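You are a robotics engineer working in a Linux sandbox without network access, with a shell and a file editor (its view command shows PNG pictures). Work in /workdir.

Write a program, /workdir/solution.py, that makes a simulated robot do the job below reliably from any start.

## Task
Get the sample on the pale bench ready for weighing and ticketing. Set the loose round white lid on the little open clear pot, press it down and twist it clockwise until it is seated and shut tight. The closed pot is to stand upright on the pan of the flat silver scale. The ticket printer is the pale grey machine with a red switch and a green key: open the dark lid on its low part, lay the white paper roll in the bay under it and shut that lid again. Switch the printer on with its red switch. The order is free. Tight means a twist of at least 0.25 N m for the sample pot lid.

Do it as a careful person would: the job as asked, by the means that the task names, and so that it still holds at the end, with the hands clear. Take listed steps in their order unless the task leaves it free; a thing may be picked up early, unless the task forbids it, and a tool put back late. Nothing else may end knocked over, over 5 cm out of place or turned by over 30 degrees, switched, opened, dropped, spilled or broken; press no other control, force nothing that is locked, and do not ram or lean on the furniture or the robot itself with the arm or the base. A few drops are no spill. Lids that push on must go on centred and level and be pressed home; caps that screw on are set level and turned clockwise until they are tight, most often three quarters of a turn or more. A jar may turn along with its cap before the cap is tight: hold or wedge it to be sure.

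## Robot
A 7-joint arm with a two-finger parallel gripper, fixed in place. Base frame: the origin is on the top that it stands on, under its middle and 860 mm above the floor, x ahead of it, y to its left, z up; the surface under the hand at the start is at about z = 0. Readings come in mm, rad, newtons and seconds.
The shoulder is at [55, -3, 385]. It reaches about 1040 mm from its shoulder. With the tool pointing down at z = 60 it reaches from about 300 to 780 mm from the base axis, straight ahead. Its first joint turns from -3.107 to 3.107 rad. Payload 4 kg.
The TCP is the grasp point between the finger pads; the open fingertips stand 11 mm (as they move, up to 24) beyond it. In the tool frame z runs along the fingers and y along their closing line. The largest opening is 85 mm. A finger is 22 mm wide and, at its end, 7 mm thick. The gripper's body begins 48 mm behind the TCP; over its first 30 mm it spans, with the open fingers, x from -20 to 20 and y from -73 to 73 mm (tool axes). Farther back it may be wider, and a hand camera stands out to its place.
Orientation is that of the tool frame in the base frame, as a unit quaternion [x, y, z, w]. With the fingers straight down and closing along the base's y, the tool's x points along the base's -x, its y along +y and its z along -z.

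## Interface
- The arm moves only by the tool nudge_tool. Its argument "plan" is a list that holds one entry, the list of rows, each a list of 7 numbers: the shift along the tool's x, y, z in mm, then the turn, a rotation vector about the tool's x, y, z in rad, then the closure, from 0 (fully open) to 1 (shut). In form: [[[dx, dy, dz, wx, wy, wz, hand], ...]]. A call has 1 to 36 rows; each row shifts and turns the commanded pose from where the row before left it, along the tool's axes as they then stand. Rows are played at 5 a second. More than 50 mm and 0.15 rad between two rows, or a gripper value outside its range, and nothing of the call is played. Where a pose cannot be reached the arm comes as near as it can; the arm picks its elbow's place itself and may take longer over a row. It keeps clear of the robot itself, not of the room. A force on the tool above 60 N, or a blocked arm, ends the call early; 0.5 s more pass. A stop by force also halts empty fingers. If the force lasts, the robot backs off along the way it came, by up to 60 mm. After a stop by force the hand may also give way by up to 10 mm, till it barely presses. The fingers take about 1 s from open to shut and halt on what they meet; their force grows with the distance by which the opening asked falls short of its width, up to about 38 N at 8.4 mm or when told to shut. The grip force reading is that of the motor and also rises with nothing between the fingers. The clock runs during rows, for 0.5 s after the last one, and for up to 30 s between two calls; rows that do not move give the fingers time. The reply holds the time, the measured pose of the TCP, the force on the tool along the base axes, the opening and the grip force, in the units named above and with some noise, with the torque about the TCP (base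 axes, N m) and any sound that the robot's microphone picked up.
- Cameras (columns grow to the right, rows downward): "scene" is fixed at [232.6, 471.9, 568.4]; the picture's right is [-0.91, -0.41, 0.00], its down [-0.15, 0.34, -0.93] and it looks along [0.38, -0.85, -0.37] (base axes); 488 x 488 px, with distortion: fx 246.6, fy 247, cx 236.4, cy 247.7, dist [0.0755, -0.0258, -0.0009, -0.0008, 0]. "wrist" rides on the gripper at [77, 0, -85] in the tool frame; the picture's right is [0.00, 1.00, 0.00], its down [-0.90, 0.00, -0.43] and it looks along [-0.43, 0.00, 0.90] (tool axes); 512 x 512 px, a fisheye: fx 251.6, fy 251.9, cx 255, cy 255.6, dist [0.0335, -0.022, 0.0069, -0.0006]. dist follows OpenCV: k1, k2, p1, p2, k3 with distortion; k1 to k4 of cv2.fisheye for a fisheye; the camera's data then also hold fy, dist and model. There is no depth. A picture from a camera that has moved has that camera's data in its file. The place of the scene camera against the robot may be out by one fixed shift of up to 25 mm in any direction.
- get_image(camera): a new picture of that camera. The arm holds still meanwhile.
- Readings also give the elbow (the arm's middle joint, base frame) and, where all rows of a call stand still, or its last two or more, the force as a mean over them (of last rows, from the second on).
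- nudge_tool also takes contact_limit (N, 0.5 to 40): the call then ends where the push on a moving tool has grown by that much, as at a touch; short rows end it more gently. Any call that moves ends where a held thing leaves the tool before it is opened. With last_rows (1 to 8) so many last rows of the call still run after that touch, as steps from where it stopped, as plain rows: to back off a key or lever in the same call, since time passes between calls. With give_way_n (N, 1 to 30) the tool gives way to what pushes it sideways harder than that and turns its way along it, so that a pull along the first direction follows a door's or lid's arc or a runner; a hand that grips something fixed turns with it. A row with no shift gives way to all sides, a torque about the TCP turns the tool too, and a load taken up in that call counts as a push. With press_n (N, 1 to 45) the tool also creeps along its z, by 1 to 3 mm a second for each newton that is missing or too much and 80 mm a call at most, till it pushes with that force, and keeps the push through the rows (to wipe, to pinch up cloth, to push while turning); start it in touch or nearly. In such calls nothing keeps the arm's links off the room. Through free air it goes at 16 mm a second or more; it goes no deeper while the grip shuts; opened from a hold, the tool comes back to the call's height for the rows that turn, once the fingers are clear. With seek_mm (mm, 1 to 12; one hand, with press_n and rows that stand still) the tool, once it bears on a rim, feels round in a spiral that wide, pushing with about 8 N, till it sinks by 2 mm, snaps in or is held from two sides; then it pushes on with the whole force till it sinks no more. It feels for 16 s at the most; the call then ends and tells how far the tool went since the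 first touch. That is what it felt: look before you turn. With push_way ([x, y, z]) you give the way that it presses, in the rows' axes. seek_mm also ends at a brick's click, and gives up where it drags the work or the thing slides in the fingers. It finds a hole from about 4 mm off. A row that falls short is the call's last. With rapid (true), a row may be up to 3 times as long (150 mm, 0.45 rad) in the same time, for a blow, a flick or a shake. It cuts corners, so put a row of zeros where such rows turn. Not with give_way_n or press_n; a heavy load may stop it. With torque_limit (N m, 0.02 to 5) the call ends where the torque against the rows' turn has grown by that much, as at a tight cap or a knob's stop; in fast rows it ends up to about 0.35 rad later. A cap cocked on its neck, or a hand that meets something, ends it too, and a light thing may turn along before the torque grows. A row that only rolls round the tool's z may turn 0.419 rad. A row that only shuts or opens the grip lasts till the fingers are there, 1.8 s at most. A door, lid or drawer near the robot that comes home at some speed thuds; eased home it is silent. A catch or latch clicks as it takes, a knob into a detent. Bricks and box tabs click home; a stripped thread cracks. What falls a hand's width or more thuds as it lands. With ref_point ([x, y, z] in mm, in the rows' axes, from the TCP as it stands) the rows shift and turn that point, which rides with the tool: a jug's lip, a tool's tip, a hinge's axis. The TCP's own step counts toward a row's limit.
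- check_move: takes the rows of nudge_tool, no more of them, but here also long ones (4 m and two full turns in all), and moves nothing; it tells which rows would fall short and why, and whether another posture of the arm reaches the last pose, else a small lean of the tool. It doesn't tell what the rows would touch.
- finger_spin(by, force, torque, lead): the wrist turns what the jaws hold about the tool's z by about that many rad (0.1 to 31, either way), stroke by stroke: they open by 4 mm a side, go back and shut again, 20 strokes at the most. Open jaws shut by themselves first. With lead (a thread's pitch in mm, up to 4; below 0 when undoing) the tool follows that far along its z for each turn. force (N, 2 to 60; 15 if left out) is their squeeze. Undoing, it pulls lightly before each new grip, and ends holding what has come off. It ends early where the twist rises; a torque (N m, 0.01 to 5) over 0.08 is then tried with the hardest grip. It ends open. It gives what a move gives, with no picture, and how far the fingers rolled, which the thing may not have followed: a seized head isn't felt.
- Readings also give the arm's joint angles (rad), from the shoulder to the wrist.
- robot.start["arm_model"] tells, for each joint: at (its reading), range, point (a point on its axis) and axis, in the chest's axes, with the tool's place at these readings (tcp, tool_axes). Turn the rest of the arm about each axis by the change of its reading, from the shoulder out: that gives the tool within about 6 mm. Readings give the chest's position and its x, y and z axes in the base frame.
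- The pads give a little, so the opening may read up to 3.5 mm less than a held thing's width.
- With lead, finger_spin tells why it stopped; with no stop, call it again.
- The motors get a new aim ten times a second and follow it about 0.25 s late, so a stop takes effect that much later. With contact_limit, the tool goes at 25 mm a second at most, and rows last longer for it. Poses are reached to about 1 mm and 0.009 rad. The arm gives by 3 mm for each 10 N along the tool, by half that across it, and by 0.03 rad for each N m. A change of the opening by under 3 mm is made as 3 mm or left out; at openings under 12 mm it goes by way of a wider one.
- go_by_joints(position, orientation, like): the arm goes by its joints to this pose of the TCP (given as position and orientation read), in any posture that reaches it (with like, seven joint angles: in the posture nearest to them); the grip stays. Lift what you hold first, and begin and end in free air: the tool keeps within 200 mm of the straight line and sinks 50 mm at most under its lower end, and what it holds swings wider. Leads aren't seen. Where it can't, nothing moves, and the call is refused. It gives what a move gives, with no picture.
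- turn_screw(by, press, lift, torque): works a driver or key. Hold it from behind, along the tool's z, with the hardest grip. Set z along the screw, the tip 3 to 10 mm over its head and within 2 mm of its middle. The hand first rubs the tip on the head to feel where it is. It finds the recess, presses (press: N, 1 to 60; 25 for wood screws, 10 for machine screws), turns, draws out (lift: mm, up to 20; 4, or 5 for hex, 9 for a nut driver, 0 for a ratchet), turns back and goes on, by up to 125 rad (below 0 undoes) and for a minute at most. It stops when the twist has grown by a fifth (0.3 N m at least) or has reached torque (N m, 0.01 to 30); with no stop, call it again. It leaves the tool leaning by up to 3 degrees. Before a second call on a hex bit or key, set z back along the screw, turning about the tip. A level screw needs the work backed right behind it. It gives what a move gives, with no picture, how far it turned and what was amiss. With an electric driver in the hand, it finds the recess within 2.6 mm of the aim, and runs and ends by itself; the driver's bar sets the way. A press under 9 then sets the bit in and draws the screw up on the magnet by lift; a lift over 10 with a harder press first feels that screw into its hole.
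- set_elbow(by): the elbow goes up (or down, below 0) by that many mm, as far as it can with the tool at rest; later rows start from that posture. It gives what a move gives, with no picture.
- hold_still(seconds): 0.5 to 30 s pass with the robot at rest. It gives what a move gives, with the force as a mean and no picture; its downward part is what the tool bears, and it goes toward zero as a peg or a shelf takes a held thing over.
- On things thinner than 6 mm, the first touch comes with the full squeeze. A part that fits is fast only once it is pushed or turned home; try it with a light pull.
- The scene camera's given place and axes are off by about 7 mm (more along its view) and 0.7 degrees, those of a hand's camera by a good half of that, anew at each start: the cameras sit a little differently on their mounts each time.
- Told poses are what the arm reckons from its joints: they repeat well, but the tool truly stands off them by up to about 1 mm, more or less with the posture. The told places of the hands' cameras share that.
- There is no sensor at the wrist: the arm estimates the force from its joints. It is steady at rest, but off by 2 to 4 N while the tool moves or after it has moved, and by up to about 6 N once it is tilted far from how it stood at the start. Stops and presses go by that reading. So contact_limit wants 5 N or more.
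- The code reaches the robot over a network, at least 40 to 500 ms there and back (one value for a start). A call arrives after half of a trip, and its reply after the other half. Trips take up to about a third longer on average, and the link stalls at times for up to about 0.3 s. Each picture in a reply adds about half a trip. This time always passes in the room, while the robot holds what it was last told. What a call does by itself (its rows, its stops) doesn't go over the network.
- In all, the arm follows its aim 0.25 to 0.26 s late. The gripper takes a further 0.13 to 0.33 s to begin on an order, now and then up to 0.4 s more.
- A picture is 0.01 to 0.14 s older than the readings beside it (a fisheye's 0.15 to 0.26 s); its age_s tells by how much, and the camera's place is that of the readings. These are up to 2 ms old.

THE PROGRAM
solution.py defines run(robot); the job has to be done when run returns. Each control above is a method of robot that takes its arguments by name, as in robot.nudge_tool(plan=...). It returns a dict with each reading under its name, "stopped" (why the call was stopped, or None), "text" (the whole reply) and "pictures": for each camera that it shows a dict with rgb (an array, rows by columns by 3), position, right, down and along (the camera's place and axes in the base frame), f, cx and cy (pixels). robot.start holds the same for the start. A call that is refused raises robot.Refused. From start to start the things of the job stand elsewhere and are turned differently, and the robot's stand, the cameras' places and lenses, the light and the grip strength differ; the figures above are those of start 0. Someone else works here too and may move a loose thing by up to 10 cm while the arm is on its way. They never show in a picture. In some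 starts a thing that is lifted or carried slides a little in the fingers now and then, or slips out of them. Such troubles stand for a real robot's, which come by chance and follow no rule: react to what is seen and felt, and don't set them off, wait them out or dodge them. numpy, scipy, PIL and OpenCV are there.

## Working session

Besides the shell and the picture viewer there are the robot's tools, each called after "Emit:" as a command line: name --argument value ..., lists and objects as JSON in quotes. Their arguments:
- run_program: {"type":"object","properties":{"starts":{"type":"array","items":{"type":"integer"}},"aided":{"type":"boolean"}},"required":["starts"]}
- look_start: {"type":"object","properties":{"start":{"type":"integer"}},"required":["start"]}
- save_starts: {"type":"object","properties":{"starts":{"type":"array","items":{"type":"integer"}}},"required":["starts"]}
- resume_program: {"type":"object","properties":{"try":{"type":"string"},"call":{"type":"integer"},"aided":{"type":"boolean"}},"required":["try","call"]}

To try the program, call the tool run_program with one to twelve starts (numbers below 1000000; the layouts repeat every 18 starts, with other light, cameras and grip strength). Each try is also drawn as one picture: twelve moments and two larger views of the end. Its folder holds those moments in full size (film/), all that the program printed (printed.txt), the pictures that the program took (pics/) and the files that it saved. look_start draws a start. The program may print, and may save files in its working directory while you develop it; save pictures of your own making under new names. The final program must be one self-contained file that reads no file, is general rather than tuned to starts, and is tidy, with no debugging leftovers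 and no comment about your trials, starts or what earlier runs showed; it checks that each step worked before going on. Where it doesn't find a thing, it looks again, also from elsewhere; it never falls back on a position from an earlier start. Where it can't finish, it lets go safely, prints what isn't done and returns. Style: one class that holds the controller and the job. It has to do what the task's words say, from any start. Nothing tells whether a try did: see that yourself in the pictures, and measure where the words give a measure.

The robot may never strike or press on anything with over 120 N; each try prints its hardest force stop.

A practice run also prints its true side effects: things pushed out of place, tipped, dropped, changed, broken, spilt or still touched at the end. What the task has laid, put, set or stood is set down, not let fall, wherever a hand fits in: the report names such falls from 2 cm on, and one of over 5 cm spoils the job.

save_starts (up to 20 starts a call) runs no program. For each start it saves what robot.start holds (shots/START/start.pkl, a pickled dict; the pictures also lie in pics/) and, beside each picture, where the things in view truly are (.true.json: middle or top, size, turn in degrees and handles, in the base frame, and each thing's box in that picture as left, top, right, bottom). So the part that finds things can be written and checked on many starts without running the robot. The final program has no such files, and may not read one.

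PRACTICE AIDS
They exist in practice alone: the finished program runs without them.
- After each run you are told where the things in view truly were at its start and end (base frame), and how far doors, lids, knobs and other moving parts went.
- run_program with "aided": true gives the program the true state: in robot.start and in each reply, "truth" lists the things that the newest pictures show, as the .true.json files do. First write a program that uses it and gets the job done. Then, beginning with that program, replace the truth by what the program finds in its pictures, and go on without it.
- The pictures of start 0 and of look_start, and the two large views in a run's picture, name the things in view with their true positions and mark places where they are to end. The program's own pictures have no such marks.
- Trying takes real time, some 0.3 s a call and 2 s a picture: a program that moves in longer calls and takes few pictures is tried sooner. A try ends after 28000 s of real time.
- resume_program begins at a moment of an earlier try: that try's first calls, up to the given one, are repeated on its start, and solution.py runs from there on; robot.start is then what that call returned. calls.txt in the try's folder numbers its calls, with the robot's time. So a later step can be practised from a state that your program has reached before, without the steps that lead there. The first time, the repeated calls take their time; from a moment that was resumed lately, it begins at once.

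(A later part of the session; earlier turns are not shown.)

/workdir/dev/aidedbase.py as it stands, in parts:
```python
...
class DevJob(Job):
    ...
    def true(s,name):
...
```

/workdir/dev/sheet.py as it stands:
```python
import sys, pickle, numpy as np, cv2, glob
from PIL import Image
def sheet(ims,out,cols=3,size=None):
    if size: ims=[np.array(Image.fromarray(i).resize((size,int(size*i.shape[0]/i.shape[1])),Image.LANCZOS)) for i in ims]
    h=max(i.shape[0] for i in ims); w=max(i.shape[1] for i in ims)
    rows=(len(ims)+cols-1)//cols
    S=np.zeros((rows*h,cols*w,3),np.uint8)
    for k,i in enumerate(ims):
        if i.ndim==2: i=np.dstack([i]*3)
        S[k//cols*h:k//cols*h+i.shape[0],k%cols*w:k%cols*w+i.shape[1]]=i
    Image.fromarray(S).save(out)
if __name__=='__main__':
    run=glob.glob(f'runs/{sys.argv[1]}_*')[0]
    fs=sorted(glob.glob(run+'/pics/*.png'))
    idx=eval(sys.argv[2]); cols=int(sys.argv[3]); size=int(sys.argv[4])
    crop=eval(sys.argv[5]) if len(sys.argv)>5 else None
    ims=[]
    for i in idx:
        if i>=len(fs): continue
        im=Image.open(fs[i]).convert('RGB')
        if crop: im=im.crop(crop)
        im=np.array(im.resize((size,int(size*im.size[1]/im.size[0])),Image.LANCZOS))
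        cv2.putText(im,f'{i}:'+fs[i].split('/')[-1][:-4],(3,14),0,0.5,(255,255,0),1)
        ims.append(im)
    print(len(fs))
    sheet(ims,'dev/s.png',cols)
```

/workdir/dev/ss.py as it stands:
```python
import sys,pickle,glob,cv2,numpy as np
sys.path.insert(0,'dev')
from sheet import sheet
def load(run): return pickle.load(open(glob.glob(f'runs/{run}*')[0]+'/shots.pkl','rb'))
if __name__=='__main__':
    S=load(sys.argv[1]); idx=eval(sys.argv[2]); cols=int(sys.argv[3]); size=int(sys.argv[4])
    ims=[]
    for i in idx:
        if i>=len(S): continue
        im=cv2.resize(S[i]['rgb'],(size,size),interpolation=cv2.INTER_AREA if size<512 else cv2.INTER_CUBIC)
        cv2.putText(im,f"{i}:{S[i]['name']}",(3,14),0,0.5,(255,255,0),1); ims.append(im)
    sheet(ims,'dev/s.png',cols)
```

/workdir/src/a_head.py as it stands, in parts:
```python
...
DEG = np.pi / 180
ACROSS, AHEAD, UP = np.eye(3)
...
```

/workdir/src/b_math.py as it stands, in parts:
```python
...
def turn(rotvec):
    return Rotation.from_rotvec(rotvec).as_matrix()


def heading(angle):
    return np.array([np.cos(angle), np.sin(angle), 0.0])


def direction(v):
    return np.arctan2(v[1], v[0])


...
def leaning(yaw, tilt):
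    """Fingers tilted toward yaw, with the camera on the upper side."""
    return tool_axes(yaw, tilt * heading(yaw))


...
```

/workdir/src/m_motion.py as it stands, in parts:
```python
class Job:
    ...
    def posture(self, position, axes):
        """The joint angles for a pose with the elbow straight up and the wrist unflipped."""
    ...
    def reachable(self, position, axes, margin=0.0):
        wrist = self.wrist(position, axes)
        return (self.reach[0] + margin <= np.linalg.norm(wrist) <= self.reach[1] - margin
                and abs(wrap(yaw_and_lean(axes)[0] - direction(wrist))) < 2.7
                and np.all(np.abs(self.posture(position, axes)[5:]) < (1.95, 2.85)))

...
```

```bash
cd /workdir; for r in 005 006 007 008 009 010; do echo == $r; cut -c1-220 runs/${r}_*/printed.txt | head -45; done; ls runs/020_start13
```

```text
== 005
grip 1 0.0 23.6 [430.6, 88.2, 474.4] [0.1, -0.1, -0.1] None
jump [231. 293. 202.] err [ 0.4 -0.2 -0.3] [ 0.24  0.83 -0.    2.17 -1.05  1.11  3.  ] [0.215, 0.833, -0.04, 2.173, -1.042, 1.084, 2.986] None 6.9
go [230.9 342.9 100.5] err [-0.7  0.9  0.8] 0.32 F [0.7, -1.6, 0.2] T [-0.16, -0.11, 0.07] w 0.0 23.4 q [0.115, 1.169, -0.358, 2.04, -1.044, 0.735, 2.997] None t 8.5
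go [230.9 505.8 230.3] err [ 0.5 -0.1  0.2] 0.19 F [0.5, -2.7, 1.5] T [-0.34, -0.24, -0.11] w 0.0 23.4 q [0.332, 0.951, -0.602, 1.819, -0.974, 0.705, 2.396] None t 15.2
go [230.9 402.9 272.5] err [ 0.2 -0.8 -0.7] 0.36 F [-0.2, 0.5, 0.2] T [-0.28, 0.11, 0.19] w 0.0 23.5 q [0.105, 0.785, -0.597, 2.019, -0.927, 0.833, 2.464] None t 16.5
go [220. 373. 270.] err [0.3 0.8 1. ] 0.23 F [-1.5, -0.1, -0.4] T [-0.14, -0.31, 0.13] w 52.4 0.1 q [1.435, 0.396, 0.368, 1.859, -0.176, 0.916, 0.59] None t 19.5
go [315. 423. 200.] err [ 0.4 -1.4 -1.6] 0.4 F [-1.7, 0.0, -0.1] T [-0.17, -0.28, 0.09] w 52.4 0.2 q [1.218, 0.674, 0.307, 1.639, -0.25, 0.873, 0.759] None t 21.2
go [315. 423. 135.] err [-0.4  1.1  0.5] 0.47 F [0.0, -0.9, -0.6] T [-0.03, -0.11, 0.02] w 52.4 0.0 q [1.213, 0.78, 0.288, 1.684, -0.297, 0.719, 0.799] None t 22.3
go [315. 423.  50.] err [-0.3  0.4 75.5] 0.54 F [-0.7, -0.7, 0.9] T [-0.05, -0.18, 0.25] w 52.4 0.3 q [1.203, 0.798, 0.274, 1.688, -0.302, 0.696, 0.805] stopped in row 6: the force on the tool changed by as much as was a
TOUCH 30 [-94.9  79.4 125.5] [-0.6, -0.1, 0.1] 52.4
go [315. 423. 135.] err [ 0.1 -0.1  0. ] 0.18 F [-0.6, 0.1, -2.1] T [-0.12, -0.09, -0.15] w 52.4 0.0 q [1.197, 0.78, 0.276, 1.684, -0.3, 0.721, 0.799] None t 26.5
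go [320. 423. 135.] err [-0.2  0.7  0.1] 0.18 F [-1.6, 1.0, -1.6] T [-0.39, -0.31, 0.05] w 52.4 0.1 q [1.189, 0.785, 0.276, 1.672, -0.298, 0.728, 0.803] None t 27.4
go [320. 423.  50.] err [ 0.3  0.  69.7] 0.26 F [-1.1, -0.2, -0.7] T [-0.03, -0.11, 0.23] w 52.4 0.3 q [1.185, 0.812, 0.265, 1.682, -0.3, 0.688, 0.803] stopped in row 8: the force on the tool changed by as much as was as
TOUCH 35 [-100.3   79.7  119.8] [-0.7, 0.2, -0.7] 52.4
go [320. 423. 135.] err [-0.2  0.2 -0.1] 0.64 F [0.1, -0.3, -1.4] T [-0.28, 0.13, 0.07] w 52.4 0.1 q [1.178, 0.78, 0.262, 1.684, -0.295, 0.71, 0.805] None t 31.9
go [323. 423. 135.] err [-0.2 -0.8  0.3] 0.36 F [-0.7, -1.0, -1.1] T [-0.23, 0.14, 0.06] w 52.4 0.1 q [1.185, 0.784, 0.272, 1.676, -0.286, 0.721, 0.796] None t 32.8
go [323. 423.  50.] err [-0.3 -0.8 69.4] 0.11 F [-0.2, 0.6, 1.8] T [-0.1, 0.09, 0.13] w 52.4 0.1 q [1.175, 0.813, 0.257, 1.679, -0.291, 0.688, 0.801] stopped in row 8: the force on the tool changed by as much as was aske
TOUCH 38 [-102.7   80.6  119.5] [-0.3, 1.0, 1.1] 52.4
go [323. 423. 135.] err [0.3 0.5 0.3] 0.58 F [-0.3, 1.5, -1.1] T [-0.13, 0.08, 0.05] w 52.4 0.0 q [1.169, 0.787, 0.257, 1.665, -0.279, 0.728, 0.803] None t 37.4
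go [326. 423. 135.] err [ 0.   0.  -0.1] 0.26 F [-1.1, 0.5, -0.9] T [-0.14, -0.18, 0.21] w 52.4 0.2 q [1.175, 0.787, 0.264, 1.665, -0.278, 0.724, 0.794] None t 38.3
go [326. 423.  50.] err [ 1.  -0.1 36.9] 0.11 F [0.1, 0.9, -0.7] T [-0.3, -0.1, 0.31] w 52.4 0.0 q [1.141, 0.878, 0.222, 1.672, -0.293, 0.627, 0.812] stopped in row 19: the force on the tool changed by as much as was ask
TOUCH 41 [-106.9   80.1   87.1] [1.4, 0.6, -0.9] 52.0
go [326. 423. 135.] err [-1.   0.   0.1] 0.16 F [-0.5, 0.0, -2.1] T [-0.11, -0.06, 0.02] w 52.4 0.1 q [1.161, 0.785, 0.243, 1.665, -0.26, 0.724, 0.778] None t 45.3
go [329. 423. 135.] err [ 0.   0.  -0.2] 0.2 F [0.2, 0.1, -1.7] T [-0.14, -0.07, 0.19] w 52.4 0.1 q [1.152, 0.789, 0.241, 1.655, -0.258, 0.73, 0.784] None t 46.2
go [329. 423.  50.] err [ 0.9  0.4 35.5] 0.42 F [-0.5, -1.4, 0.1] T [-0.06, -0.05, 0.03] w 52.4 0.1 q [1.126, 0.881, 0.201, 1.663, -0.269, 0.625, 0.803] stopped in row 20: the force on the tool changed by as much as was 
TOUCH 44 [-109.4   80.3   85.7] [-1.0, -0.5, -0.4] 52.4
go [329. 423. 135.] err [-0.9 -0.1  0.1] 0.14 F [-0.4, 0.0, -1.0] T [0.0, -0.25, -0.04] w 52.4 0.1 q [1.141, 0.785, 0.222, 1.662, -0.239, 0.721, 0.768] None t 53.3
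go [333. 423. 135.] err [0.7 0.6 0. ] 0.08 F [-1.2, -0.1, -0.9] T [-0.07, -0.03, 0.05] w 52.4 0.1 q [1.131, 0.791, 0.222, 1.646, -0.237, 0.731, 0.773] None t 54.2
go [333. 423.  50.] err [ 0.9  0.1 33.3] 0.11 F [-0.2, -1.7, -1.7] T [0.01, -0.11, 0.15] w 52.4 0.0 q [1.107, 0.887, 0.183, 1.658, -0.251, 0.62, 0.787] stopped in row 20: the force on the tool changed by as much as was a
TOUCH 48 [-113.8   79.8   83.4] [-0.2, -1.7, -1.9] 52.4
go [333. 423. 135.] err [-0.3 -0.3  0.7] 0.2 F [-1.8, -0.6, -1.2] T [0.12, -0.21, -0.15] w 52.4 0.1 q [1.124, 0.787, 0.206, 1.648, -0.216, 0.73, 0.754] None t 61.5
go [337. 423. 135.] err [-0.1 -0.1 -1. ] 0.16 F [-2.3, -0.1, -0.4] T [-0.22, -0.13, 0.1] w 52.4 0.1 q [1.115, 0.796, 0.204, 1.637, -0.216, 0.735, 0.759] None t 62.4
go [337. 423.  50.] err [ 0.3  0.5 31.5] 0.16 F [0.1, 0.5, -1.7] T [-0.06, 0.0, 0.02] w 52.4 0.0 q [1.094, 0.894, 0.171, 1.646, -0.229, 0.623, 0.77] stopped in row 20: the force on the tool changed by as much as was aske
TOUCH 52 [-117.3   79.5   81.6] [0.0, 0.4, -2.0] 52.4
go [337. 423. 135.] err [-0.4 -0.2  0.7] 0.42 F [-0.9, 0.4, -0.2] T [-0.12, -0.22, 0.12] w 52.4 0.0 q [1.101, 0.785, 0.183, 1.648, -0.201, 0.719, 0.749] None t 69.7
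go [341. 423. 135.] err [-0.4 -0.6 -0.9] 0.26 F [-1.4, 1.0, 0.1] T [-0.41, 0.01, 0.14] w 52.4 0.1 q [1.096, 0.798, 0.185, 1.63, -0.195, 0.737, 0.75] None t 70.6
go [341. 423.  50.] err [ 0.4 -0.5 28.8] 0.26 F [0.2, 0.7, 0.9] T [-0.14, 0.17, 0.03] w 52.4 0.3 q [1.073, 0.901, 0.152, 1.639, -0.206, 0.621, 0.761] stopped in row 22: the force on the tool changed by as much as was ask
TOUCH 56 [-120.9   80.4   79.1] [2.1, 1.0, 0.8] 52.0
go [341. 423. 135.] err [-0.3 -0.8 -0.3] 0.37 F [-1.5, 0.1, 0.3] T [-0.14, -0.01, 0.03] w 52.4 0.1 q [1.087, 0.791, 0.168, 1.641, -0.176, 0.719, 0.735] None t 78.2
go [345. 423. 135.] err [-0.5  0.7  0.5] 0.23 F [-1.7, 0.6, 0.3] T [-0.24, -0.22, 0.12] w 52.4 0.0 q [1.073, 0.798, 0.161, 1.621, -0.18, 0.737, 0.745] None t 79.1
go [345. 423.  50.] err [ 1.3  0.3 12.5] 0.44 F [1.0, -0.8, 0.4] T [-0.11, 0.1, 0.19] w 52.0 0.0 q [1.059, 0.937, 0.134, 1.623, -0.185, 0.597, 0.745] stopped in row 27: the force on the tool changed by as much as was ask
TOUCH 60 [-126.4   79.7   62.6] [1.0, -0.6, 0.0] 52.0
go [345. 423. 135.] err [-2.   0.1  0.6] 0.23 F [-0.2, -0.5, 0.0] T [0.1, -0.06, 0.09] w 52.4 0.1 q [1.07, 0.792, 0.147, 1.63, -0.155, 0.726, 0.719] None t 87.8
go [349. 423. 135.] err [0.3 0.6 0.4] 0.46 F [-0.9, -1.0, -0.9] T [0.14, 0.02, 0.12] w 52.4 0.2 q [1.049, 0.801, 0.138, 1.609, -0.157, 0.744, 0.735] None t 88.7
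go [349. 423.  50.] err [ 0.4 -0.4  0.7] 0.26 F [0.6, 0.4, -0.4] T [-0.21, 0.16, 0.13] w 52.4 0.0 q [1.035, 0.958, 0.108, 1.627, -0.164, 0.564, 0.737] None t 95.2
== 006
jump [520. -40. 150.] err [ 0.2  0.4 -0.1] [-0.09  0.69 -0.01  1.79  0.01  0.66  2.39] [-0.126, 0.696, -0.058, 1.787, 0.066, 0.66, 2.323] None 14.5
grip 0.19999999999999996 68.2 0.1 [520.2, -39.7, 149.9] [-1.6, -0.1, -1.6] None
go [520. -40.  23.] err [ 0.  -0.6 -0.2] 0.5 F [-1.5, 0.5, 0.1] T [0.06, -0.21, 0.05] w 68.2 0.1 q [-0.108, 0.967, -0.021, 1.792, 0.035, 0.387, 2.358] None t 18.2
TRUTH at lid [{'centre': [403.0, -67.0, 20.0], 'yaw': -116.0, 'tilt': 0, 'foot_top_z': [0.0, 40.0]}, {'centre': [520.0, -40.0, 6.0], 'yaw': 180.0, 'tilt': 0, 'foot_top_z': [0.0, 12.0]}]
grip 1 50.4 27.3 [519.9, -40.5, 23.2] [-1.8, 1.1, -0.1] None
TRUTH grip [{'centre': [403.0, -67.0, 20.0], 'yaw': -116.0, 'tilt': 0, 'foot_top_z': [0.0, 40.0]}, {'centre': [520.0, -40.0, 6.0], 'yaw': 180.0, 'tilt': 0, 'foot_top_z': [0.0, 12.0]}]
go [520. -40.  80.] err [-1.2  0.1  0.1] 0.26 F [0.7, -0.9, -1.5] T [0.25, 0.23, 0.04] w 50.4 27.6 q [-0.106, 0.836, -0.03, 1.817, 0.052, 0.485, 2.344] None t 22.6
go [403. -67.  80.] err [1.  0.4 0.8] 0.13 F [0.1, -0.6, -0.5] T [0.13, 0.13, 0.09] w 50.4 27.7 q [-0.222, 0.735, -0.038, 2.189, 0.124, 0.216, 2.375] None t 24.0
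TRUTH above [{'centre': [403.0, -67.0, 20.0], 'yaw': -116.0, 'tilt': 0, 'foot_top_z': [0.0, 40.0]}, {'centre': [403.0, -67.0, 63.0], 'yaw': -180.0, 'tilt': 0, 'foot_top_z': [57.0, 70.0]}]
go [403. -67.  66.] err [-1.5  0.7 -1.5] 0.27 F [0.1, 0.0, 0.2] T [-0.01, 0.06, 0.11] w 50.4 27.5 q [-0.215, 0.78, -0.028, 2.192, 0.131, 0.171, 2.368] None t 25.5
go [403. -67.  45.] err [ 0.7 -0.6 12.4] 0.24 F [-0.2, -0.3, 2.1] T [0.08, 0.02, 0.24] w 50.4 27.3 q [-0.216, 0.803, -0.028, 2.185, 0.138, 0.157, 2.365] stopped in row 7: the force on the tool changed by as much as was a
TRUTH touch [{'centre': [404.0, -68.0, 20.0], 'yaw': -116.0, 'tilt': 0, 'foot_top_z': [0.0, 40.0]}, {'centre': [404.0, -68.0, 40.0], 'yaw': -180.0, 'tilt': 0, 'foot_top_z': [34.0, 47.0]}]
CALL {'press_n': 25} [404.6, -67.5, 56.7] [-2.9, -0.3, 25.8] [0.24, 0.12, 0.16] 50.4 2.356 None {'mean force': [-3.13, -0.42, 22.66]} 
TRUTH pressed [{'centre': [405.0, -68.0, 20.0], 'yaw': -117.0, 'tilt': 0, 'foot_top_z': [0.0, 40.0]}, {'centre': [405.0, -68.0, 40.0], 'yaw': 180.0, 'tilt': 0, 'foot_top_z': [34.0, 46.0]}]
CALL {'press_n': 25, 'torque_limit': 0.45} [405.4, -67.8, 56.4] [-2.5, 0.5, 25.5] [0.1, -0.01, 0.11] 50.4 2.073 None {} 
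TRUTH turn [{'centre': [405.0, -68.0, 20.0], 'yaw': -118.0, 'tilt': 0, 'foot_top_z': [0.0, 40.0]}, {'centre': [405.0, -68.0, 39.0], 'yaw': 151.0, 'tilt': 0, 'foot_top_z': [33.0, 46.0]}]
CALL {'press_n': 25, 'torque_limit': 0.45} [406.0, -67.6, 56.0] [-2.8, 2.1, 27.1] [-0.13, -0.01, 0.11] 50.4 1.789 None {} 
TRUTH turn [{'centre': [406.0, -68.0, 20.0], 'yaw': -119.0, 'tilt': 0, 'foot_top_z': [0.0, 40.0]}, {'centre': [406.0, -68.0, 39.0], 'yaw': 123.0, 'tilt': 0, 'foot_top_z': [33.0, 45.0]}]
CALL {'press_n': 25, 'torque_limit': 0.45} [406.3, -67.6, 55.8] [-1.2, -0.5, 24.1] [0.08, -0.14, 0.09] 50.4 1.499 None {} 
TRUTH turn [{'centre': [406.0, -68.0, 20.0], 'yaw': -121.0, 'tilt': 0, 'foot_top_z': [-1.0, 40.0]}, {'centre': [406.0, -68.0, 39.0], 'yaw': 94.0, 'tilt': 0, 'foot_top_z': [33.0, 45.0]}]
CALL {'press_n': 25, 'torque_limit': 0.45} [406.3, -67.8, 55.3] [-0.8, -1.4, 24.3] [0.14, -0.1, 0.12] 50.4 1.208 None {} 
TRUTH turn [{'centre': [406.0, -68.0, 20.0], 'yaw': -122.0, 'tilt': 0, 'foot_top_z': [0.0, 40.0]}, {'centre': [406.0, -68.0, 38.0], 'yaw': 66.0, 'tilt': 0, 'foot_top_z': [32.0, 45.0]}]
CALL {'press_n': 25, 'torque_limit': 0.45} [406.2, -67.8, 55.0] [0.2, -0.5, 25.7] [0.03, -0.1, 0.08] 50.4 0.899 None {} 
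TRUTH turn [{'centre': [406.0, -68.0, 20.0], 'yaw': -123.0, 'tilt': 0, 'foot_top_z': [0.0, 40.0]}, {'centre': [406.0, -68.0, 38.0], 'yaw': 37.0, 'tilt': 0, 'foot_top_z': [32.0, 44.0]}]
CALL {'press_n': 25, 'torque_limit': 0.45} [405.9, -68.2, 54.7] [0.4, 0.7, 25.2] [0.01, 0.24, 0.13] 50.4 0.56 None {} 
TRUTH turn [{'centre': [406.0, -68.0, 20.0], 'yaw': -124.0, 'tilt': 0, 'foot_top_z': [-1.0, 40.0]}, {'centre': [406.0, -68.0, 38.0], 'yaw': 8.0, 'tilt': 0, 'foot_top_z': [32.0, 44.0]}]
CALL {'press_n': 25, 'torque_limit': 0.45} [405.8, -68.3, 54.4] [-0.4, -0.6, 22.8] [-0.07, 0.14, 0.04] 50.4 0.15 None {} 
TRUTH turn [{'centre': [406.0, -68.0, 20.0], 'yaw': -126.0, 'tilt': 0, 'foot_top_z': [-1.0, 40.0]}, {'centre': [406.0, -68.0, 38.0], 'yaw': -21.0, 'tilt': 0, 'foot_top_z': [31.0, 44.0]}]
CALL {'press_n': 25, 'torque_limit': 0.45} [405.9, -68.0, 54.1] [-2.4, -0.5, 23.3] [0.13, -0.19, 0.1] 50.4 -0.297 None {} 
TRUTH turn [{'centre': [406.0, -67.0, 20.0], 'yaw': -127.0, 'tilt': 0, 'foot_top_z': [0.0, 40.0]}, {'centre': [406.0, -67.0, 37.0], 'yaw': -49.0, 'tilt': 0, 'foot_top_z': [31.0, 43.0]}]
CALL {'press_n': 25, 'torque_limit': 0.45} [405.9, -67.7, 53.9] [-0.4, -0.3, 22.8] [0.02, 0.2, 0.3] 50.4 -0.761 None {} 
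TRUTH turn [{'centre': [406.0, -67.0, 20.0], 'yaw': -128.0, 'tilt': 0, 'foot_top_z': [0.0, 40.0]}, {'centre': [406.0, -67.0, 37.0], 'yaw': -78.0, 'tilt': 0, 'foot_top_z': [31.0, 43.0]}]
grip 0.2 68.2 0.1 [405.8, -67.6, 54.3] [-0.4, 0.9, 0.5] None
go [403. -67. 120.] err [-3.   0.1 -9.4] 0.11 F [0.2, -1.0, -2.0] T [0.2, 0.13, 0.07] w 68.2 0.1 q [0.344, 0.768, 0.77, 2.217, -1.054, 0.588, -0.97] None t 55.8
TRUTH end [{'centre': [406.0, -67.0, 20.0], 'yaw': -129.0, 'tilt': 0, 'foot_top_z': [0.0, 40.0]}, {'centre': [406.0, -67.0, 37.0], 'yaw': -78.0, 'tilt': 0, 'foot_top_z': [31.0, 43.0]}]
== 007
dict_keys(['stopped', 'text', 'time_s', 'position', 'orientation', 'force', 'wrist_torque', 'width', 'gripper_force', 'joint angles', 'elbow', 'chest position', 'chest axes', 'taken', 'truth', 'pictures', 'arm_model'])
CALL {'press_n': 25} [405.9, -67.7, 53.7] [-0.6, 0.7, 25.3] [0.04, 0.03, 0.14] 50.4 -133.1 -0.859 None {} 
   TRUTH turn [(-133.0, [406.0, -67.0, 20.0]), (-85.0, [406.0, -67.0, 37.0])]
CALL {'press_n': 25} [405.8, -67.8, 53.7] [-0.6, -0.8, 25.9] [0.15, -0.08, 0.14] 50.4 -139.8 -0.974 None {} 
   TRUTH turn [(-139.0, [406.0, -68.0, 20.0]), (-91.0, [406.0, -68.0, 37.0])]
CALL {'press_n': 25} [405.5, -67.6, 53.7] [-0.6, -0.4, 24.3] [0.03, 0.03, 0.29] 50.4 -146.8 -1.072 None {} 
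   TRUTH turn [(-146.0, [406.0, -67.0, 20.0]), (-98.0, [406.0, -67.0, 37.0])]
CALL {'press_n': 25} [405.9, -67.8, 53.7] [-2.0, -0.8, 24.1] [0.12, -0.09, 0.17] 50.4 -153.6 -1.21 None {} 
   TRUTH turn [(-152.0, [406.0, -68.0, 20.0]), (-105.0, [406.0, -68.0, 37.0])]
CALL {'press_n': 25} [406.0, -68.0, 53.7] [-2.6, -0.1, 25.8] [-0.05, -0.05, 0.12] 50.4 -160.4 -1.319 None {} 
   TRUTH turn [(-159.0, [406.0, -68.0, 20.0]), (-112.0, [406.0, -68.0, 37.0])]
CALL {'press_n': 25} [406.3, -67.9, 53.6] [-0.8, 0.8, 25.2] [-0.11, 0.03, 0.26] 50.4 -167.5 -1.435 None {} 
   TRUTH turn [(-166.0, [407.0, -68.0, 20.0]), (-119.0, [407.0, -68.0, 37.0])]
CALL {'press_n': 40} [406.8, -68.0, 49.0] [-1.2, -0.6, 31.6] [0.12, 0.06, 0.1] 50.4 -174.2 -1.52 None {} 
   TRUTH turn [(-169.0, [407.0, -68.0, 20.0]), (-124.0, [407.0, -68.0, 37.0])]
CALL {'press_n': 40} [406.8, -68.0, 45.0] [0.5, 0.1, 31.7] [0.05, 0.03, 0.37] 50.4 179.0 -1.614 None {} 
   TRUTH turn [(-173.0, [407.0, -68.0, 20.0]), (-129.0, [407.0, -68.0, 37.0])]
CALL {'press_n': 40} [406.9, -68.0, 40.1] [0.0, 1.1, 33.3] [0.0, -0.01, 0.21] 50.4 172.1 -1.723 None {} 
   TRUTH turn [(-178.0, [407.0, -68.0, 20.0]), (-133.0, [407.0, -68.0, 37.0])]
CALL {'press_n': 40} [407.0, -68.0, 35.9] [0.2, 0.5, 33.4] [-0.02, 0.07, 0.1] 50.4 165.1 -1.812 None {} 
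   TRUTH turn [(178.0, [407.0, -68.0, 20.0]), (-138.0, [407.0, -68.0, 37.0])]
CALL {'press_n': 40} [406.9, -67.9, 30.9] [-0.2, 0.3, 32.8] [0.07, 0.04, 0.18] 50.4 158.2 -1.925 None {} 
   TRUTH turn [(173.0, [407.0, -68.0, 20.0]), (-143.0, [407.0, -68.0, 37.0])]
CALL {'press_n': 40} [406.6, -68.1, 20.4] [-0.3, -0.1, 20.7] [-0.12, 0.01, 0.19] 52.1 151.3 -2.037 None {} 
   TRUTH turn [(168.0, [407.0, -68.0, 20.0]), (-148.0, [407.0, -68.0, 37.0])]
taken
grip 0.2 67.9 0.0 [406.1, -68.3, 21.4] [-0.3, 0.4, -0.5] None
go [406.1 -68.3  81.4] err [-2.7  0.3 -8.8] 0.25 F [0.1, -0.1, -1.8] T [0.08, 0.09, 0.04] w 67.9 0.0 q [0.328, 0.888, 0.752, 2.211, -1.267, 0.588, -2.229] None t 78.4
   TRUTH end [(168.0, [407.0, -68.0, 20.0]), (-148.0, [407.0, -68.0, 37.0])]
== 008
CALL {'press_n': 25} [406.0, -67.9, 53.7] [-2.6, -1.3, 26.3] [0.18, -0.04, 0.09] 50.4 -140.0 -0.984 None 
   T 25 [0.04, 0.03, 0.02, 0.04, 0.03, 0.03] 0.032 [-1.9, -1.1, 25.8]
grip 0.2 68.2 0.0 [406.3, -67.4, 54.2] [-1.4, 0.0, 0.3] None
   T open [0.07, 0.07, 0.05, 0.06, 0.07, 0.08] 0.067 [-1.4, -0.1, 0.3]
go [406.3 -67.4  94.2] err [-2.6 -0.1 -9.5] 0.41 F [-2.3, -1.1, 0.0] T [0.15, -0.17, 0.05] w 68.2 0.1 q [0.328, 0.846, 0.747, 2.208, -1.187, 0.579, -1.101] None t 73.6
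go [406. -67.  80.] err [ 0.1 -0.1 -0.1] 9.73 F [-1.5, 0.2, 0.0] T [0.02, -0.12, 0.11] w 31.5 0.0 q [0.649, 1.422, 1.503, 2.213, -1.494, 1.428, -3.058] None t 79.0
go [406. -67.  75.] err [-1.2  0.1  4.8] 9.25 F [-1.1, -1.0, -1.5] T [0.2, -0.08, 0.07] w 31.5 0.1 q [0.656, 1.581, 1.649, 2.217, -1.534, 1.641, -3.06] None t 80.2
   T air [0.08, 0.07, 0.07, 0.11, 0.09, 0.09] 0.085 [-1.1, -0.7, -1.4]
go [406. -67.  50.] err [ 0.2 -0.1 16.8] 0.0 F [-1.0, -0.1, 0.4] T [0.13, 0.04, 0.09] w 31.5 0.1 q [0.649, 1.485, 1.508, 2.211, -1.543, 1.47, -3.061] stopped in row 9: the force on the tool changed by as much as was aske
   TRUTH touch -139.0 47.0 [407.0, -67.0, 20.0] [407.0, -67.0, 37.0] 0
CALL {'press_n': 15} [406.7, -67.2, 66.1] [-1.6, 0.3, 14.5] [0.22, 0.15, 0.11] 31.8 95.2 -3.061 None 
   T still 15 [0.12, 0.14, 0.14] 0.133 [-1.1, -0.6, 14.1]
CALL {'press_n': 15} [406.4, -67.2, 66.1] [-0.7, 1.5, 12.7] [-0.08, -0.01, 0.12] 32.5 94.8 -3.058 None 
   T turn 15 [0.07, 0.08, 0.1, 0.09] 0.085 [-1.7, 0.7, 13.7]
   TRUTH turn -139.0 47.0 [407.0, -67.0, 20.0] [407.0, -67.0, 37.0] 0
CALL {'press_n': 15} [406.2, -67.4, 66.1] [-0.7, 0.9, 13.4] [0.02, -0.02, 0.1] 32.5 94.8 -3.056 None 
   T turn 15 [0.09, 0.05, 0.08, 0.08] 0.075 [-1.2, 0.6, 13.7]
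   TRUTH turn -139.0 47.0 [407.0, -68.0, 20.0] [407.0, -68.0, 37.0] 0
CALL {'press_n': 25} [405.4, -68.2, 65.7] [-2.7, 1.8, 24.1] [0.03, 0.02, 0.09] 30.4 94.2 -3.065 None 
   T still 25 [0.06, 0.05, 0.07] 0.06 [-2.3, 1.5, 23.0]
CALL {'press_n': 25} [405.8, -68.7, 65.7] [-2.0, 1.1, 23.1] [-0.03, -0.19, 0.06] 30.4 94.2 -3.061 None 
   T turn 25 [0.12, 0.11, 0.11, 0.11] 0.112 [-1.7, 1.4, 23.1]
   TRUTH turn -140.0 47.0 [409.0, -68.0, 20.0] [409.0, -68.0, 37.0] 0
CALL {'press_n': 25} [405.7, -69.2, 65.6] [-1.0, 1.4, 23.0] [-0.17, -0.23, 0.1] 30.4 94.1 -3.054 None 
   T turn 25 [0.04, 0.04, 0.03, 0.01] 0.03 [-0.5, 0.9, 23.1]
   TRUTH turn -140.0 47.0 [409.0, -68.0, 20.0] [409.0, -68.0, 37.0] 0
CALL {'press_n': 35} [405.7, -68.9, 65.6] [-0.5, 0.8, 23.0] [-0.04, -0.14, 0.01] 30.4 94.1 -3.056 None 
   T still 35 [0.02, 0.03, 0.02] 0.023 [-0.3, 0.9, 23.1]
CALL {'press_n': 35} [405.8, -68.8, 65.6] [-0.3, 1.1, 23.2] [-0.09, -0.13, 0.03] 30.4 94.1 -3.056 None 
   T turn 35 [0.02, 0.02, 0.03, 0.03] 0.025 [-0.4, 0.9, 22.9]
   TRUTH turn -140.0 47.0 [410.0, -68.0, 20.0] [410.0, -68.0, 37.0] 0
CALL {'press_n': 35} [405.8, -68.8, 65.6] [-0.4, 1.0, 22.9] [-0.06, -0.13, 0.02] 30.4 94.1 -3.054 None 
   T turn 35 [0.01, 0.03, 0.03, 0.04] 0.028 [-0.3, 0.8, 23.1]
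   TRUTH turn -140.0 47.0 [410.0, -68.0, 20.0] [410.0, -68.0, 37.0] 0
CALL {'press_n': 45} [405.8, -68.8, 65.6] [-0.4, 0.9, 23.0] [-0.04, -0.13, 0.03] 30.4 94.1 -3.054 None 
   T still 45 [0.01, 0.03, 0.03] 0.023 [-0.4, 0.9, 23.1]
CALL {'press_n': 45} [405.8, -68.8, 65.6] [-0.4, 0.8, 23.1] [-0.03, -0.14, 0.03] 30.4 94.1 -3.054 None 
   T turn 45 [0.04, 0.03, 0.03, 0.03] 0.032 [-0.5, 0.8, 23.0]
   TRUTH turn -140.0 47.0 [410.0, -68.0, 20.0] [410.0, -68.0, 37.0] 0
CALL {'press_n': 45} [405.8, -68.8, 65.6] [-0.5, 0.8, 23.1] [-0.04, -0.16, 0.02] 30.4 94.1 -3.054 None 
   T turn 45 [0.04, 0.02, 0.03, 0.02] 0.028 [-0.5, 0.8, 23.0]
   TRUTH turn -140.0 47.0 [410.0, -68.0, 20.0] [410.0, -68.0, 37.0] 0
go [405.8 -68.8 105.6] err [  0.2   0.8 -38.3] 0.0 F [-0.1, -1.2, 0.2] T [0.29, 0.07, 0.03] w 31.5 0.1 q [0.602, 1.285, 1.312, 2.229, -1.515, 1.199, -3.056] stopped in row 1: the held thing left the tool; the commanded p
   T air [0.01, 0.05, 0.02, 0.02, 0.03, 0.04] 0.028 [-0.2, -1.1, -0.2]
   TRUTH end -140.0 47.0 [407.0, -68.0, 20.0] [407.0, -68.0, 38.0] 0
== 009
grip 0.2 68.2 0.0 [405.9, -67.8, 54.2] [-0.4, 1.0, 0.5] None
go [405.9 -67.8  94.2] err [-2.6  0.1 -9.5] 0.16 F [0.2, 0.5, -0.7] T [0.04, 0.1, 0.03] w 68.2 0.1 q [0.291, 0.826, 0.693, 2.215, -1.171, 0.534, -0.874] None t 55.4
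CALL {} [403.6, -67.6, 84.7] [-2.0, -0.1, 0.1] [0.07, -0.19, 0.11] 32.5 46.1 0.833 None 
go [406. -67.  80.] err [ 0.   0.4 -0.4] 0.44 F [-0.4, -1.0, -0.1] T [0.2, -0.05, 0.01] w 32.5 0.1 q [-0.237, 0.742, -0.058, 2.18, 0.169, 0.223, 0.826] None t 59.3
go [406. -67.  75.] err [ 0.3 -0.8  0.3] 0.19 F [-0.7, -0.7, 1.2] T [0.18, 0.08, 0.15] w 32.5 0.0 q [-0.241, 0.754, -0.058, 2.178, 0.176, 0.213, 0.831] None t 60.3
go [406. -67.  50.] err [-0.2 -0.1 16.7] 0.0 F [-1.1, 0.6, 2.3] T [-0.05, 0.01, 0.23] w 32.5 0.7 q [-0.234, 0.778, -0.051, 2.178, 0.178, 0.188, 0.826] stopped in row 8: the force on the tool changed by as much as was ask
   TRUTH touch -129.0 51.0 [406.0, -67.0, 20.0] [406.0, -67.0, 37.0] 0
CALL {'press_n': 25} [407.5, -67.4, 65.9] [-3.1, -1.3, 25.3] [0.21, 0.11, 0.09] 31.1 46.1 0.822 None 
CALL {'press_n': 25, 'torque_limit': 0.15} [407.9, -67.2, 67.0] [-1.8, -0.6, 3.9] [0.16, -0.04, 0.1] 28.0 40.3 0.766 stopped in row 3: the torque grew by the amount asked; the commanded p 
   TRUTH turn -131.0 47.0 [407.0, -67.0, 20.0] [407.0, -67.0, 37.0] 0
CALL {'press_n': 25, 'torque_limit': 0.2} [410.0, -67.5, 66.7] [-2.6, 1.0, 3.4] [-0.01, -0.08, 0.18] 28.0 32.2 0.686 stopped in row 4: the torque grew by the amount asked; the commanded p 
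   TRUTH turn -140.0 48.0 [409.0, -67.0, 20.0] [409.0, -67.0, 37.0] 0
CALL {'press_n': 25, 'torque_limit': 0.25} [413.1, -68.6, 66.1] [-3.2, -0.1, 23.7] [0.03, -0.09, 0.2] 29.0 9.2 0.469 None 
   TRUTH turn -163.0 48.0 [412.0, -69.0, 20.0] [412.0, -69.0, 37.0] 0
CALL {'press_n': 35} [413.5, -68.4, 65.7] [-3.6, -0.2, 36.0] [0.15, 0.02, 0.14] 30.8 8.9 0.464 None 
CALL {'press_n': 35, 'torque_limit': 0.15} [413.7, -68.9, 66.7] [-2.6, -0.1, 5.1] [0.13, 0.02, 0.08] 28.0 7.9 0.454 stopped in row 2: the torque grew by the amount asked; the commanded p 
   TRUTH turn -162.0 45.0 [412.0, -68.0, 20.0] [412.0, -68.0, 37.0] 0
CALL {'press_n': 35, 'torque_limit': 0.2} [415.2, -69.1, 66.7] [-4.3, -1.1, 4.6] [0.22, -0.13, 0.08] 28.0 2.5 0.4 stopped in row 3: the torque grew by the amount asked; the commanded p 
   TRUTH turn -168.0 46.0 [414.0, -68.0, 20.0] [414.0, -68.0, 37.0] 0
CALL {'press_n': 35, 'torque_limit': 0.25} [417.6, -70.2, 66.6] [-1.8, 0.9, 5.6] [-0.02, 0.21, 0.09] 28.0 -10.2 0.278 stopped in row 6: the torque grew by the amount asked; the commanded p 
   TRUTH turn -180.0 45.0 [417.0, -69.0, 20.0] [417.0, -69.0, 37.0] 0
CALL {'press_n': 35, 'torque_limit': 0.3} [420.6, -71.5, 66.9] [-1.3, 0.1, 7.5] [0.1, 0.18, 0.14] 28.0 -29.3 0.093 stopped in row 8: the torque grew by the amount asked; the commanded p 
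   TRUTH turn 162.0 45.0 [420.0, -70.0, 20.0] [420.0, -70.0, 37.0] 0
CALL {'press_n': 35, 'torque_limit': 0.4} [424.3, -73.3, 65.7] [-1.4, -0.6, 34.2] [0.18, 0.34, 0.08] 30.4 -51.6 -0.124 None 
   TRUTH turn 141.0 43.0 [425.0, -71.0, 20.0] [425.0, -71.0, 37.0] 0
CALL {'press_n': 45} [425.6, -73.0, 61.2] [-3.8, -1.6, 44.4] [0.34, 0.35, 0.11] 47.9 -52.1 -0.122 None 
CALL {'press_n': 45, 'torque_limit': 0.15} [425.4, -73.4, 63.8] [-2.5, 1.0, 8.2] [0.21, -0.13, 0.1] 41.6 -53.2 -0.133 stopped in row 2: the torque grew by the amount asked; the commanded p 
   TRUTH turn 141.0 41.0 [427.0, -71.0, 20.0] [427.0, -71.0, 37.0] 0
CALL {'press_n': 45, 'torque_limit': 0.2} [426.7, -74.3, 65.6] [-1.9, -0.5, 8.5] [0.18, 0.27, 0.03] 38.5 -61.0 -0.204 stopped in row 4: the torque grew by the amount asked; the commanded p 
   TRUTH turn 133.0 41.0 [429.0, -71.0, 20.0] [429.0, -71.0, 37.0] 0
CALL {'press_n': 45, 'torque_limit': 0.25} [428.4, -75.7, 66.6] [-2.2, 0.4, 8.9] [0.3, -0.03, -0.05] 27.6 -66.2 -0.267 stopped in row 3: the torque grew by the amount asked; the commanded p 
   TRUTH turn 128.0 41.0 [432.0, -71.0, 20.0] [432.0, -71.0, 37.0] 0
CALL {'press_n': 45, 'torque_limit': 0.3} [431.0, -75.6, 65.8] [-0.4, -0.9, 3.9] [0.33, -0.04, 0.05] 41.6 -72.0 -0.321 stopped in row 3: the torque grew by the amount asked; the commanded p 
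   TRUTH turn 122.0 41.0 [435.0, -72.0, 20.0] [435.0, -72.0, 37.0] 0
CALL {'press_n': 45, 'torque_limit': 0.4} [434.6, -76.2, 64.8] [-3.3, 1.5, 42.7] [0.08, 0.02, 0.1] 34.3 -94.9 -0.557 None 
   TRUTH turn 100.0 41.0 [442.0, -74.0, 20.0] [442.0, -74.0, 37.0] 1
go [434.6 -76.2 104.8] err [ -3.3   1.  -18.7] 0.73 F [-1.7, 0.8, -0.8] T [-0.07, -0.16, 0.12] w 31.5 0.2 q [0.065, 0.756, 0.38, 2.145, -0.855, 0.353, -0.625] stopped in row 1: the held thing left the tool; the commanded
go [431.3 -75.2 126.1] err [-0.3 -0.2  0.2] 0.0 F [-2.0, 1.0, -0.9] T [0.0, -0.16, 0.09] w 31.5 0.0 q [0.159, 0.668, 0.513, 2.138, -0.749, 0.475, -0.721] None t 107.0
   TRUTH end 98.0 42.0 [441.0, -75.0, 20.0] [441.0, -75.0, 37.0] 0
== 010
grip 0.2 68.2 0.0 [405.9, -67.8, 54.2] [-0.4, 1.0, 0.5] None
go [405.9 -67.8  94.2] err [-2.6  0.1 -9.5] 0.16 F [0.2, 0.5, -0.7] T [0.04, 0.1, 0.03] w 68.2 0.1 q [0.291, 0.826, 0.693, 2.215, -1.171, 0.534, -0.874] None t 55.4
CALL {} [403.6, -67.6, 84.7] [-2.0, -0.1, 0.1] [0.07, -0.2, 0.11] 18.5 45.9 0.831 None 
go [406. -67.  80.] err [ 0.   0.4 -0.4] 0.4 F [-0.4, -1.0, -0.1] T [0.21, -0.05, 0.01] w 18.5 0.1 q [-0.237, 0.742, -0.058, 2.18, 0.169, 0.223, 0.826] None t 59.3
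go [406. -67.  75.] err [ 0.3 -0.9  0.3] 0.22 F [-0.7, -0.7, 1.2] T [0.18, 0.08, 0.15] w 18.5 0.0 q [-0.239, 0.754, -0.058, 2.178, 0.176, 0.213, 0.831] None t 60.3
go [406. -67.  50.] err [-0.1 -0.1 17.6] 0.0 F [-1.1, 0.0, 1.4] T [0.05, -0.04, 0.17] w 18.5 0.7 q [-0.234, 0.775, -0.051, 2.178, 0.178, 0.19, 0.826] stopped in row 7: the force on the tool changed by as much as was aske
   TRUTH touch -129.0 51.0 [406.0, -67.0, 20.0] [406.0, -67.0, 37.0] 0
CALL {'press_n': 45} [407.9, -67.4, 65.8] [-6.9, 0.8, 44.1] [0.2, 0.09, 0.13] 20.6 46.2 0.82 None 
CALL {'press_n': 45, 'torque_limit': 0.3} [410.6, -67.7, 66.0] [-4.0, 0.1, 44.8] [0.09, 0.07, 0.16] 17.1 17.5 0.55 None 
   TRUTH turn -144.0 40.0 [411.0, -68.0, 19.0] [411.0, -68.0, 37.0] 0
CALL {'press_n': 45} [410.9, -67.5, 66.1] [-3.4, 1.2, 45.1] [-0.04, 0.06, 0.09] 17.1 17.5 0.546 None 
CALL {'press_n': 45, 'torque_limit': 0.6} [412.6, -68.5, 66.0] [-2.1, -2.0, 45.9] [0.06, 0.09, 0.14] 17.1 -10.8 0.278 None 
   TRUTH turn -171.0 39.0 [412.0, -69.0, 19.0] [412.0, -69.0, 37.0] 0
CALL {'press_n': 45} [412.6, -68.3, 66.0] [-1.8, -1.8, 43.8] [0.14, 0.05, 0.02] 17.1 -11.2 0.274 None 
CALL {'press_n': 45, 'torque_limit': 0.33} [412.5, -69.0, 67.3] [-1.7, 0.7, 6.4] [-0.11, -0.01, 0.08] 14.7 -13.0 0.258 stopped in row 3: the torque grew by the amount asked; the commanded p 
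   TRUTH turn -174.0 39.0 [411.0, -68.0, 20.0] [411.0, -68.0, 37.0] 0
go [412.5 -69.  107.3] err [-0.2  0.  -1.4] 0.17 F [0.5, 0.7, -0.4] T [-0.1, 0.14, 0.03] w 17.8 0.0 q [-0.094, 0.668, 0.138, 2.168, -0.276, 0.312, 0.236] None t 82.6
go [412.3 -69.  145.9] err [-0.2  0.9  0.1] 0.16 F [-1.1, 0.0, -0.7] T [0.08, -0.01, 0.0] w 17.8 0.0 q [-0.052, 0.564, 0.192, 2.152, -0.241, 0.436, 0.204] None t 83.6
   TRUTH end -174.0 39.0 [411.0, -68.0, 20.0] [411.0, -68.0, 37.0] 0
ELBOW time_s: 85.2
position: [411.9, -68.6, 145.9]
orientation: [0.993, -0.114, 0.003, 0.001]
force: [-0.4, -0.9, 0.2]
wrist_torque: [0.19, 0.05, 0.07]
width: 17.8
gripper_force: 0.1
joint angles: [-0.052, 0.564, 0.192, 2.152, -0.241, 0.438, 0.204]
elbow: [286.0, -16.9, 740.0]
out of reach, approached as far as the arm can: row 1
chest position: [-0.0, 0.1, 384.7]
chest axes: [[1.0, 0.0, 0.0], [0.0, 1.0, 0.0], [0.0, 0.0, 1.0]]
REP 20 [-0.2  0.  -0.1] [0.993, -0.114, 0.002, 0.001]
REP -20 [-0.2 -0.1 -0.2] [0.993, -0.115, 0.004, 0.001]
REP 20 [0.4 0.5 0.1] [0.993, -0.114, 0.003, 0.001]
REP -20 [-0.   0.2  0.1] [0.993, -0.114, 0.004, 0.001]
REP 20 [-0.3  0.3  0.2] [0.993, -0.114, 0.002, 0.001]
REP -20 [ 0.1 -0.3 -0.5] [0.993, -0.114, 0.004, 0.001]
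REP 20 [ 0.2 -0.4  0.7] [0.993, -0.114, 0.003, 0.001]
REP -20 [ 0.2 -0.  -0.3] [0.993, -0.114, 0.004, 0.001]
REP 0.5 [-0.3 -0.  -0.1] [0.993, -0.114, 0.003, 0.001]
REP 0.5 [ 0.4  0.2 -0.2] [0.993, -0.114, 0.003, 0.001]
REP 0.5 [-0.1  0.3 -0.2] [0.993, -0.114, 0.003, 0.001]
REP 0.5 [ 0.3  0.3 -0.2] [0.993, -0.114, 0.003, 0.001]
REP 0.5 [-0.2  0.4 -0.2] [0.993, -0.114, 0.003, 0.001]
REP 0.5 [ 0.3 -0.4  0. ] [0.993, -0.114, 0.003, 0.001]
calls.txt
film
film.png
pics
printed.txt
shots.pkl
solution.py
```

```bash
cd /workdir; cat dev/e3.py dev/e4.py | head -120; tail -30 runs/020_start12/calls.txt | cut -c1-300
```

```text
def run(robot):
    j=DevJob(robot)
    j.shot('start')
    j.t_open()
    j.opening=52
    for v,al,be in ((57,0,5),(60,0,5),(63,0,5),(58,0,0),(58,20,5)):
        j.shot('x'); o,a=j.true_printer(); F=turn(UP*a)
        R=F@turn([be*DEG*-1,0,0])@turn([0,-al*DEG,0])@tool_axes(np.pi)
        p=o+F@[2,v,85]
        j.travel(p-R[:,2]*90,R,200); j.move(p-R[:,2]*40)
        hit=j.touch(p+R[:,2]*20,5,2)
        print(v,al,be,hit,np.round((j.position-o)@F,1),np.round(F.T@R[:,2],2),np.round(j.reading['force']@F,1),j.width,j.reading['joint angles'][6])
        j.shot('in'); print(np.round(j.truth['ticket roll lid']['now'],1),j.truth['ticket roll lid']['pivot'])
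        j.move(p-R[:,2]*90)
    j.save()
def run(robot):
    j=DevJob(robot)
    q=lambda t: print(t,np.round(j.position),j.reading['joint angles'],j.reading['elbow'],j.reading['text'][-200:] if t=='move' else '')
    q('start'); p=np.array([339,-467,23.]); R=tool_axes(j.bearing(p)+2.3); st=p-R@[40,0,95]
    j.move(j.position*[1,1,0]+UP*130); q('up'); j.swing(st+UP*12,R); q('swing'); j.raise_elbow(); q('elbow'); j.follow([(st,R)]); q('move')
95 158.4 s nudge_tool
96 161.2 s nudge_tool
97 164.4 s nudge_tool
98 166.8 s nudge_tool
99 170.4 s nudge_tool
100 172.0 s nudge_tool
101 173.5 s nudge_tool
102 176.1 s nudge_tool
103 177.0 s nudge_tool
104 177.9 s nudge_tool
105 178.2 s get_image
106 181.4 s nudge_tool
107 183.0 s nudge_tool
108 183.2 s get_image
109 184.2 s nudge_tool
110 185.1 s nudge_tool
111 185.3 s get_image
112 186.6 s nudge_tool
113 189.8 s nudge_tool
114 191.9 s nudge_tool
115 193.0 s nudge_tool
116 197.1 s nudge_tool
117 198.0 s nudge_tool
118 200.3 s nudge_tool
119 202.5 s nudge_tool
120 203.9 s nudge_tool
121 205.4 s nudge_tool
122 206.3 s nudge_tool
123 206.6 s get_image
124 208.2 s nudge_tool
```

```bash
cd /workdir; cat > dev/kin.py <<'EOF'
import glob,pickle,json,sys
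for f in sorted(glob.glob('src/[a-y]_*.py')): pass
exec(''.join(open(f).read() for f in sorted(glob.glob('src/[a-y]_*.py'))))
np.set_printoptions(precision=2,suppress=True,linewidth=170)
class R:
    Refused=KeyError
    def __init__(s,n): s.start=pickle.load(open(f'shots/{n}/start.pkl','rb'))
def job(n):
    j=Job(R(n)); T={}
    for f in glob.glob(f'shots/{n}/pics/*.true.json'):
        for t in json.load(open(f))['things']: T[t['name']]=t
    t=T['ticket roll lid']; a=np.round(direction(t['axis'])/(np.pi/4))*np.pi/4; o=np.array(t['pivot'])-60*heading(a); o[2]=0
    j.places['printer']=(o,turn(UP*a)); j.T=T
    return j
EOF
cat > dev/t2.py <<'EOF'
exec(open('dev/kin.py').read())
for n in (12,9,13):
    j=job(n); o,F=j.places['printer']
    if n==12: print(j.robot.start['arm_model']['range'],j.hand_length)
    for tilt in (50,40,25):
        s=''
        for b in range(-130,-19,10):
            A=F@leaning(b*DEG,tilt*DEG); p=o+F@(10,90,105)-A@(50,0,160)
            q=j.posture(p,A); s+=' %d%s(%.1f,%.1f,%.1f)'%(b,'+' if j.reachable(p,A) else '-',*q[4:])
        print(n,tilt,s)
EOF
python3 dev/t2.py; python3 dev/ss.py 020_start13 "range(24)" 6 256
```

```text
[[-3.05433, 3.05433], [-2.19911, 2.19911], [-3.05433, 3.05433], [0.03491, 2.53073], [-3.05433, 3.05433], [-2.04204, 2.04204], [-3.05433, 3.05433]] 309.50084006348027
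12 50  -130-(2.2,1.1,2.3) -120-(-0.9,-2.1,-1.4) -110-(-0.0,-2.8,-0.0) -100-(0.9,-2.1,1.4) -90-(-2.2,1.1,-2.3) -80-(-1.8,0.9,-2.8) -70-(-1.4,0.9,-3.1) -60-(-1.1,0.9,2.9) -50+(-0.9,1.0,2.8) -40+(-0.8,1.2,2.7) -30+(-0.7,1.3,2.6) -20+(-0.6,1.5,2.6)
12 40  -130-(2.2,0.8,2.9) -120-(-0.5,-1.1,-0.3) -110-(-0.0,-1.5,-0.0) -100-(0.5,-1.1,0.3) -90-(-2.2,0.8,-2.9) -80-(-1.7,0.7,3.1) -70-(-1.3,0.7,2.9) -60+(-1.1,0.8,2.7) -50+(-0.9,0.9,2.6) -40+(-0.7,1.1,2.5) -30+(-0.6,1.2,2.5) -20+(-0.6,1.3,2.5)
12 25  -130+(1.3,0.3,-1.9) -120-(1.6,0.2,-1.9) -110-(-0.0,-0.0,0.0) -100-(-1.6,0.2,1.9) -90+(-1.3,0.3,1.9) -80+(-1.0,0.4,2.0) -70+(-0.9,0.6,2.0) -60+(-0.7,0.7,2.1) -50+(-0.6,0.8,2.1) -40+(-0.6,0.9,2.2) -30+(-0.5,1.0,2.2) -20+(-0.4,1.1,2.3)
9 50  -130-(0.8,1.9,-1.9) -120-(0.8,1.8,-1.8) -110-(0.9,1.7,-1.7) -100-(0.9,1.6,-1.6) -90+(0.9,1.2,-1.7) -80+(1.1,0.9,-1.9) -70+(1.4,0.7,-2.1) -60+(1.7,0.5,-2.3) -50+(-0.9,-0.4,0.5) -40+(-0.3,-0.4,0.2) -30+(0.4,-0.4,-0.2) -20+(-2.2,0.5,2.6)
9 40  -130-(0.7,1.9,-1.9) -120-(0.7,1.8,-1.8) -110-(0.7,1.7,-1.6) -100-(0.7,1.6,-1.5) -90+(0.7,1.3,-1.5) -80+(0.8,1.0,-1.6) -70+(0.9,0.7,-1.6) -60+(1.0,0.5,-1.5) -50+(1.2,0.3,-1.5) -40+(1.1,0.1,-1.2) -30+(-1.2,0.1,1.3) -20+(-1.1,0.3,1.5)
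9 25  -130-(0.4,1.8,-1.8) -120-(0.4,1.8,-1.7) -110-(0.4,1.7,-1.5) -100-(0.4,1.6,-1.4) -90-(0.4,1.6,-1.2) -80+(0.4,1.3,-1.1) -70+(0.4,1.0,-0.9) -60+(0.3,0.9,-0.7) -50+(0.2,0.8,-0.5) -40+(0.1,0.7,-0.1) -30+(-0.1,0.7,0.2) -20+(-0.2,0.8,0.5)
13 50  -130-(0.8,2.0,-2.0) -120-(0.8,1.9,-1.9) -110-(0.8,1.8,-1.8) -100+(0.9,1.5,-1.9) -90+(1.0,1.2,-2.1) -80+(1.1,1.0,-2.2) -70+(1.4,0.8,-2.4) -60+(1.8,0.7,-2.6) -50+(-0.9,-0.7,0.3) -40+(-0.5,-0.7,0.1) -30+(-0.0,-0.7,0.0) -20+(0.4,-0.7,-0.1)
13 40  -130-(0.6,2.0,-2.0) -120-(0.7,1.9,-1.9) -110-(0.7,1.8,-1.7) -100+(0.7,1.5,-1.8) -90+(0.8,1.2,-1.9) -80+(0.9,0.9,-1.9) -70+(1.1,0.7,-1.9) -60+(1.3,0.5,-2.0) -50+(1.7,0.4,-2.2) -40+(-0.9,-0.3,0.6) -30+(-0.0,-0.2,0.0) -20+(0.8,-0.3,-0.6)
13 25  -130-(0.4,1.9,-1.9) -120-(0.4,1.8,-1.8) -110-(0.4,1.8,-1.6) -100+(0.4,1.5,-1.6) -90+(0.5,1.2,-1.5) -80+(0.5,1.0,-1.4) -70+(0.5,0.8,-1.3) -60+(0.5,0.7,-1.1) -50+(0.4,0.6,-0.8) -40+(0.2,0.5,-0.5) -30+(0.0,0.4,-0.0) -20+(-0.2,0.5,0.4)
```

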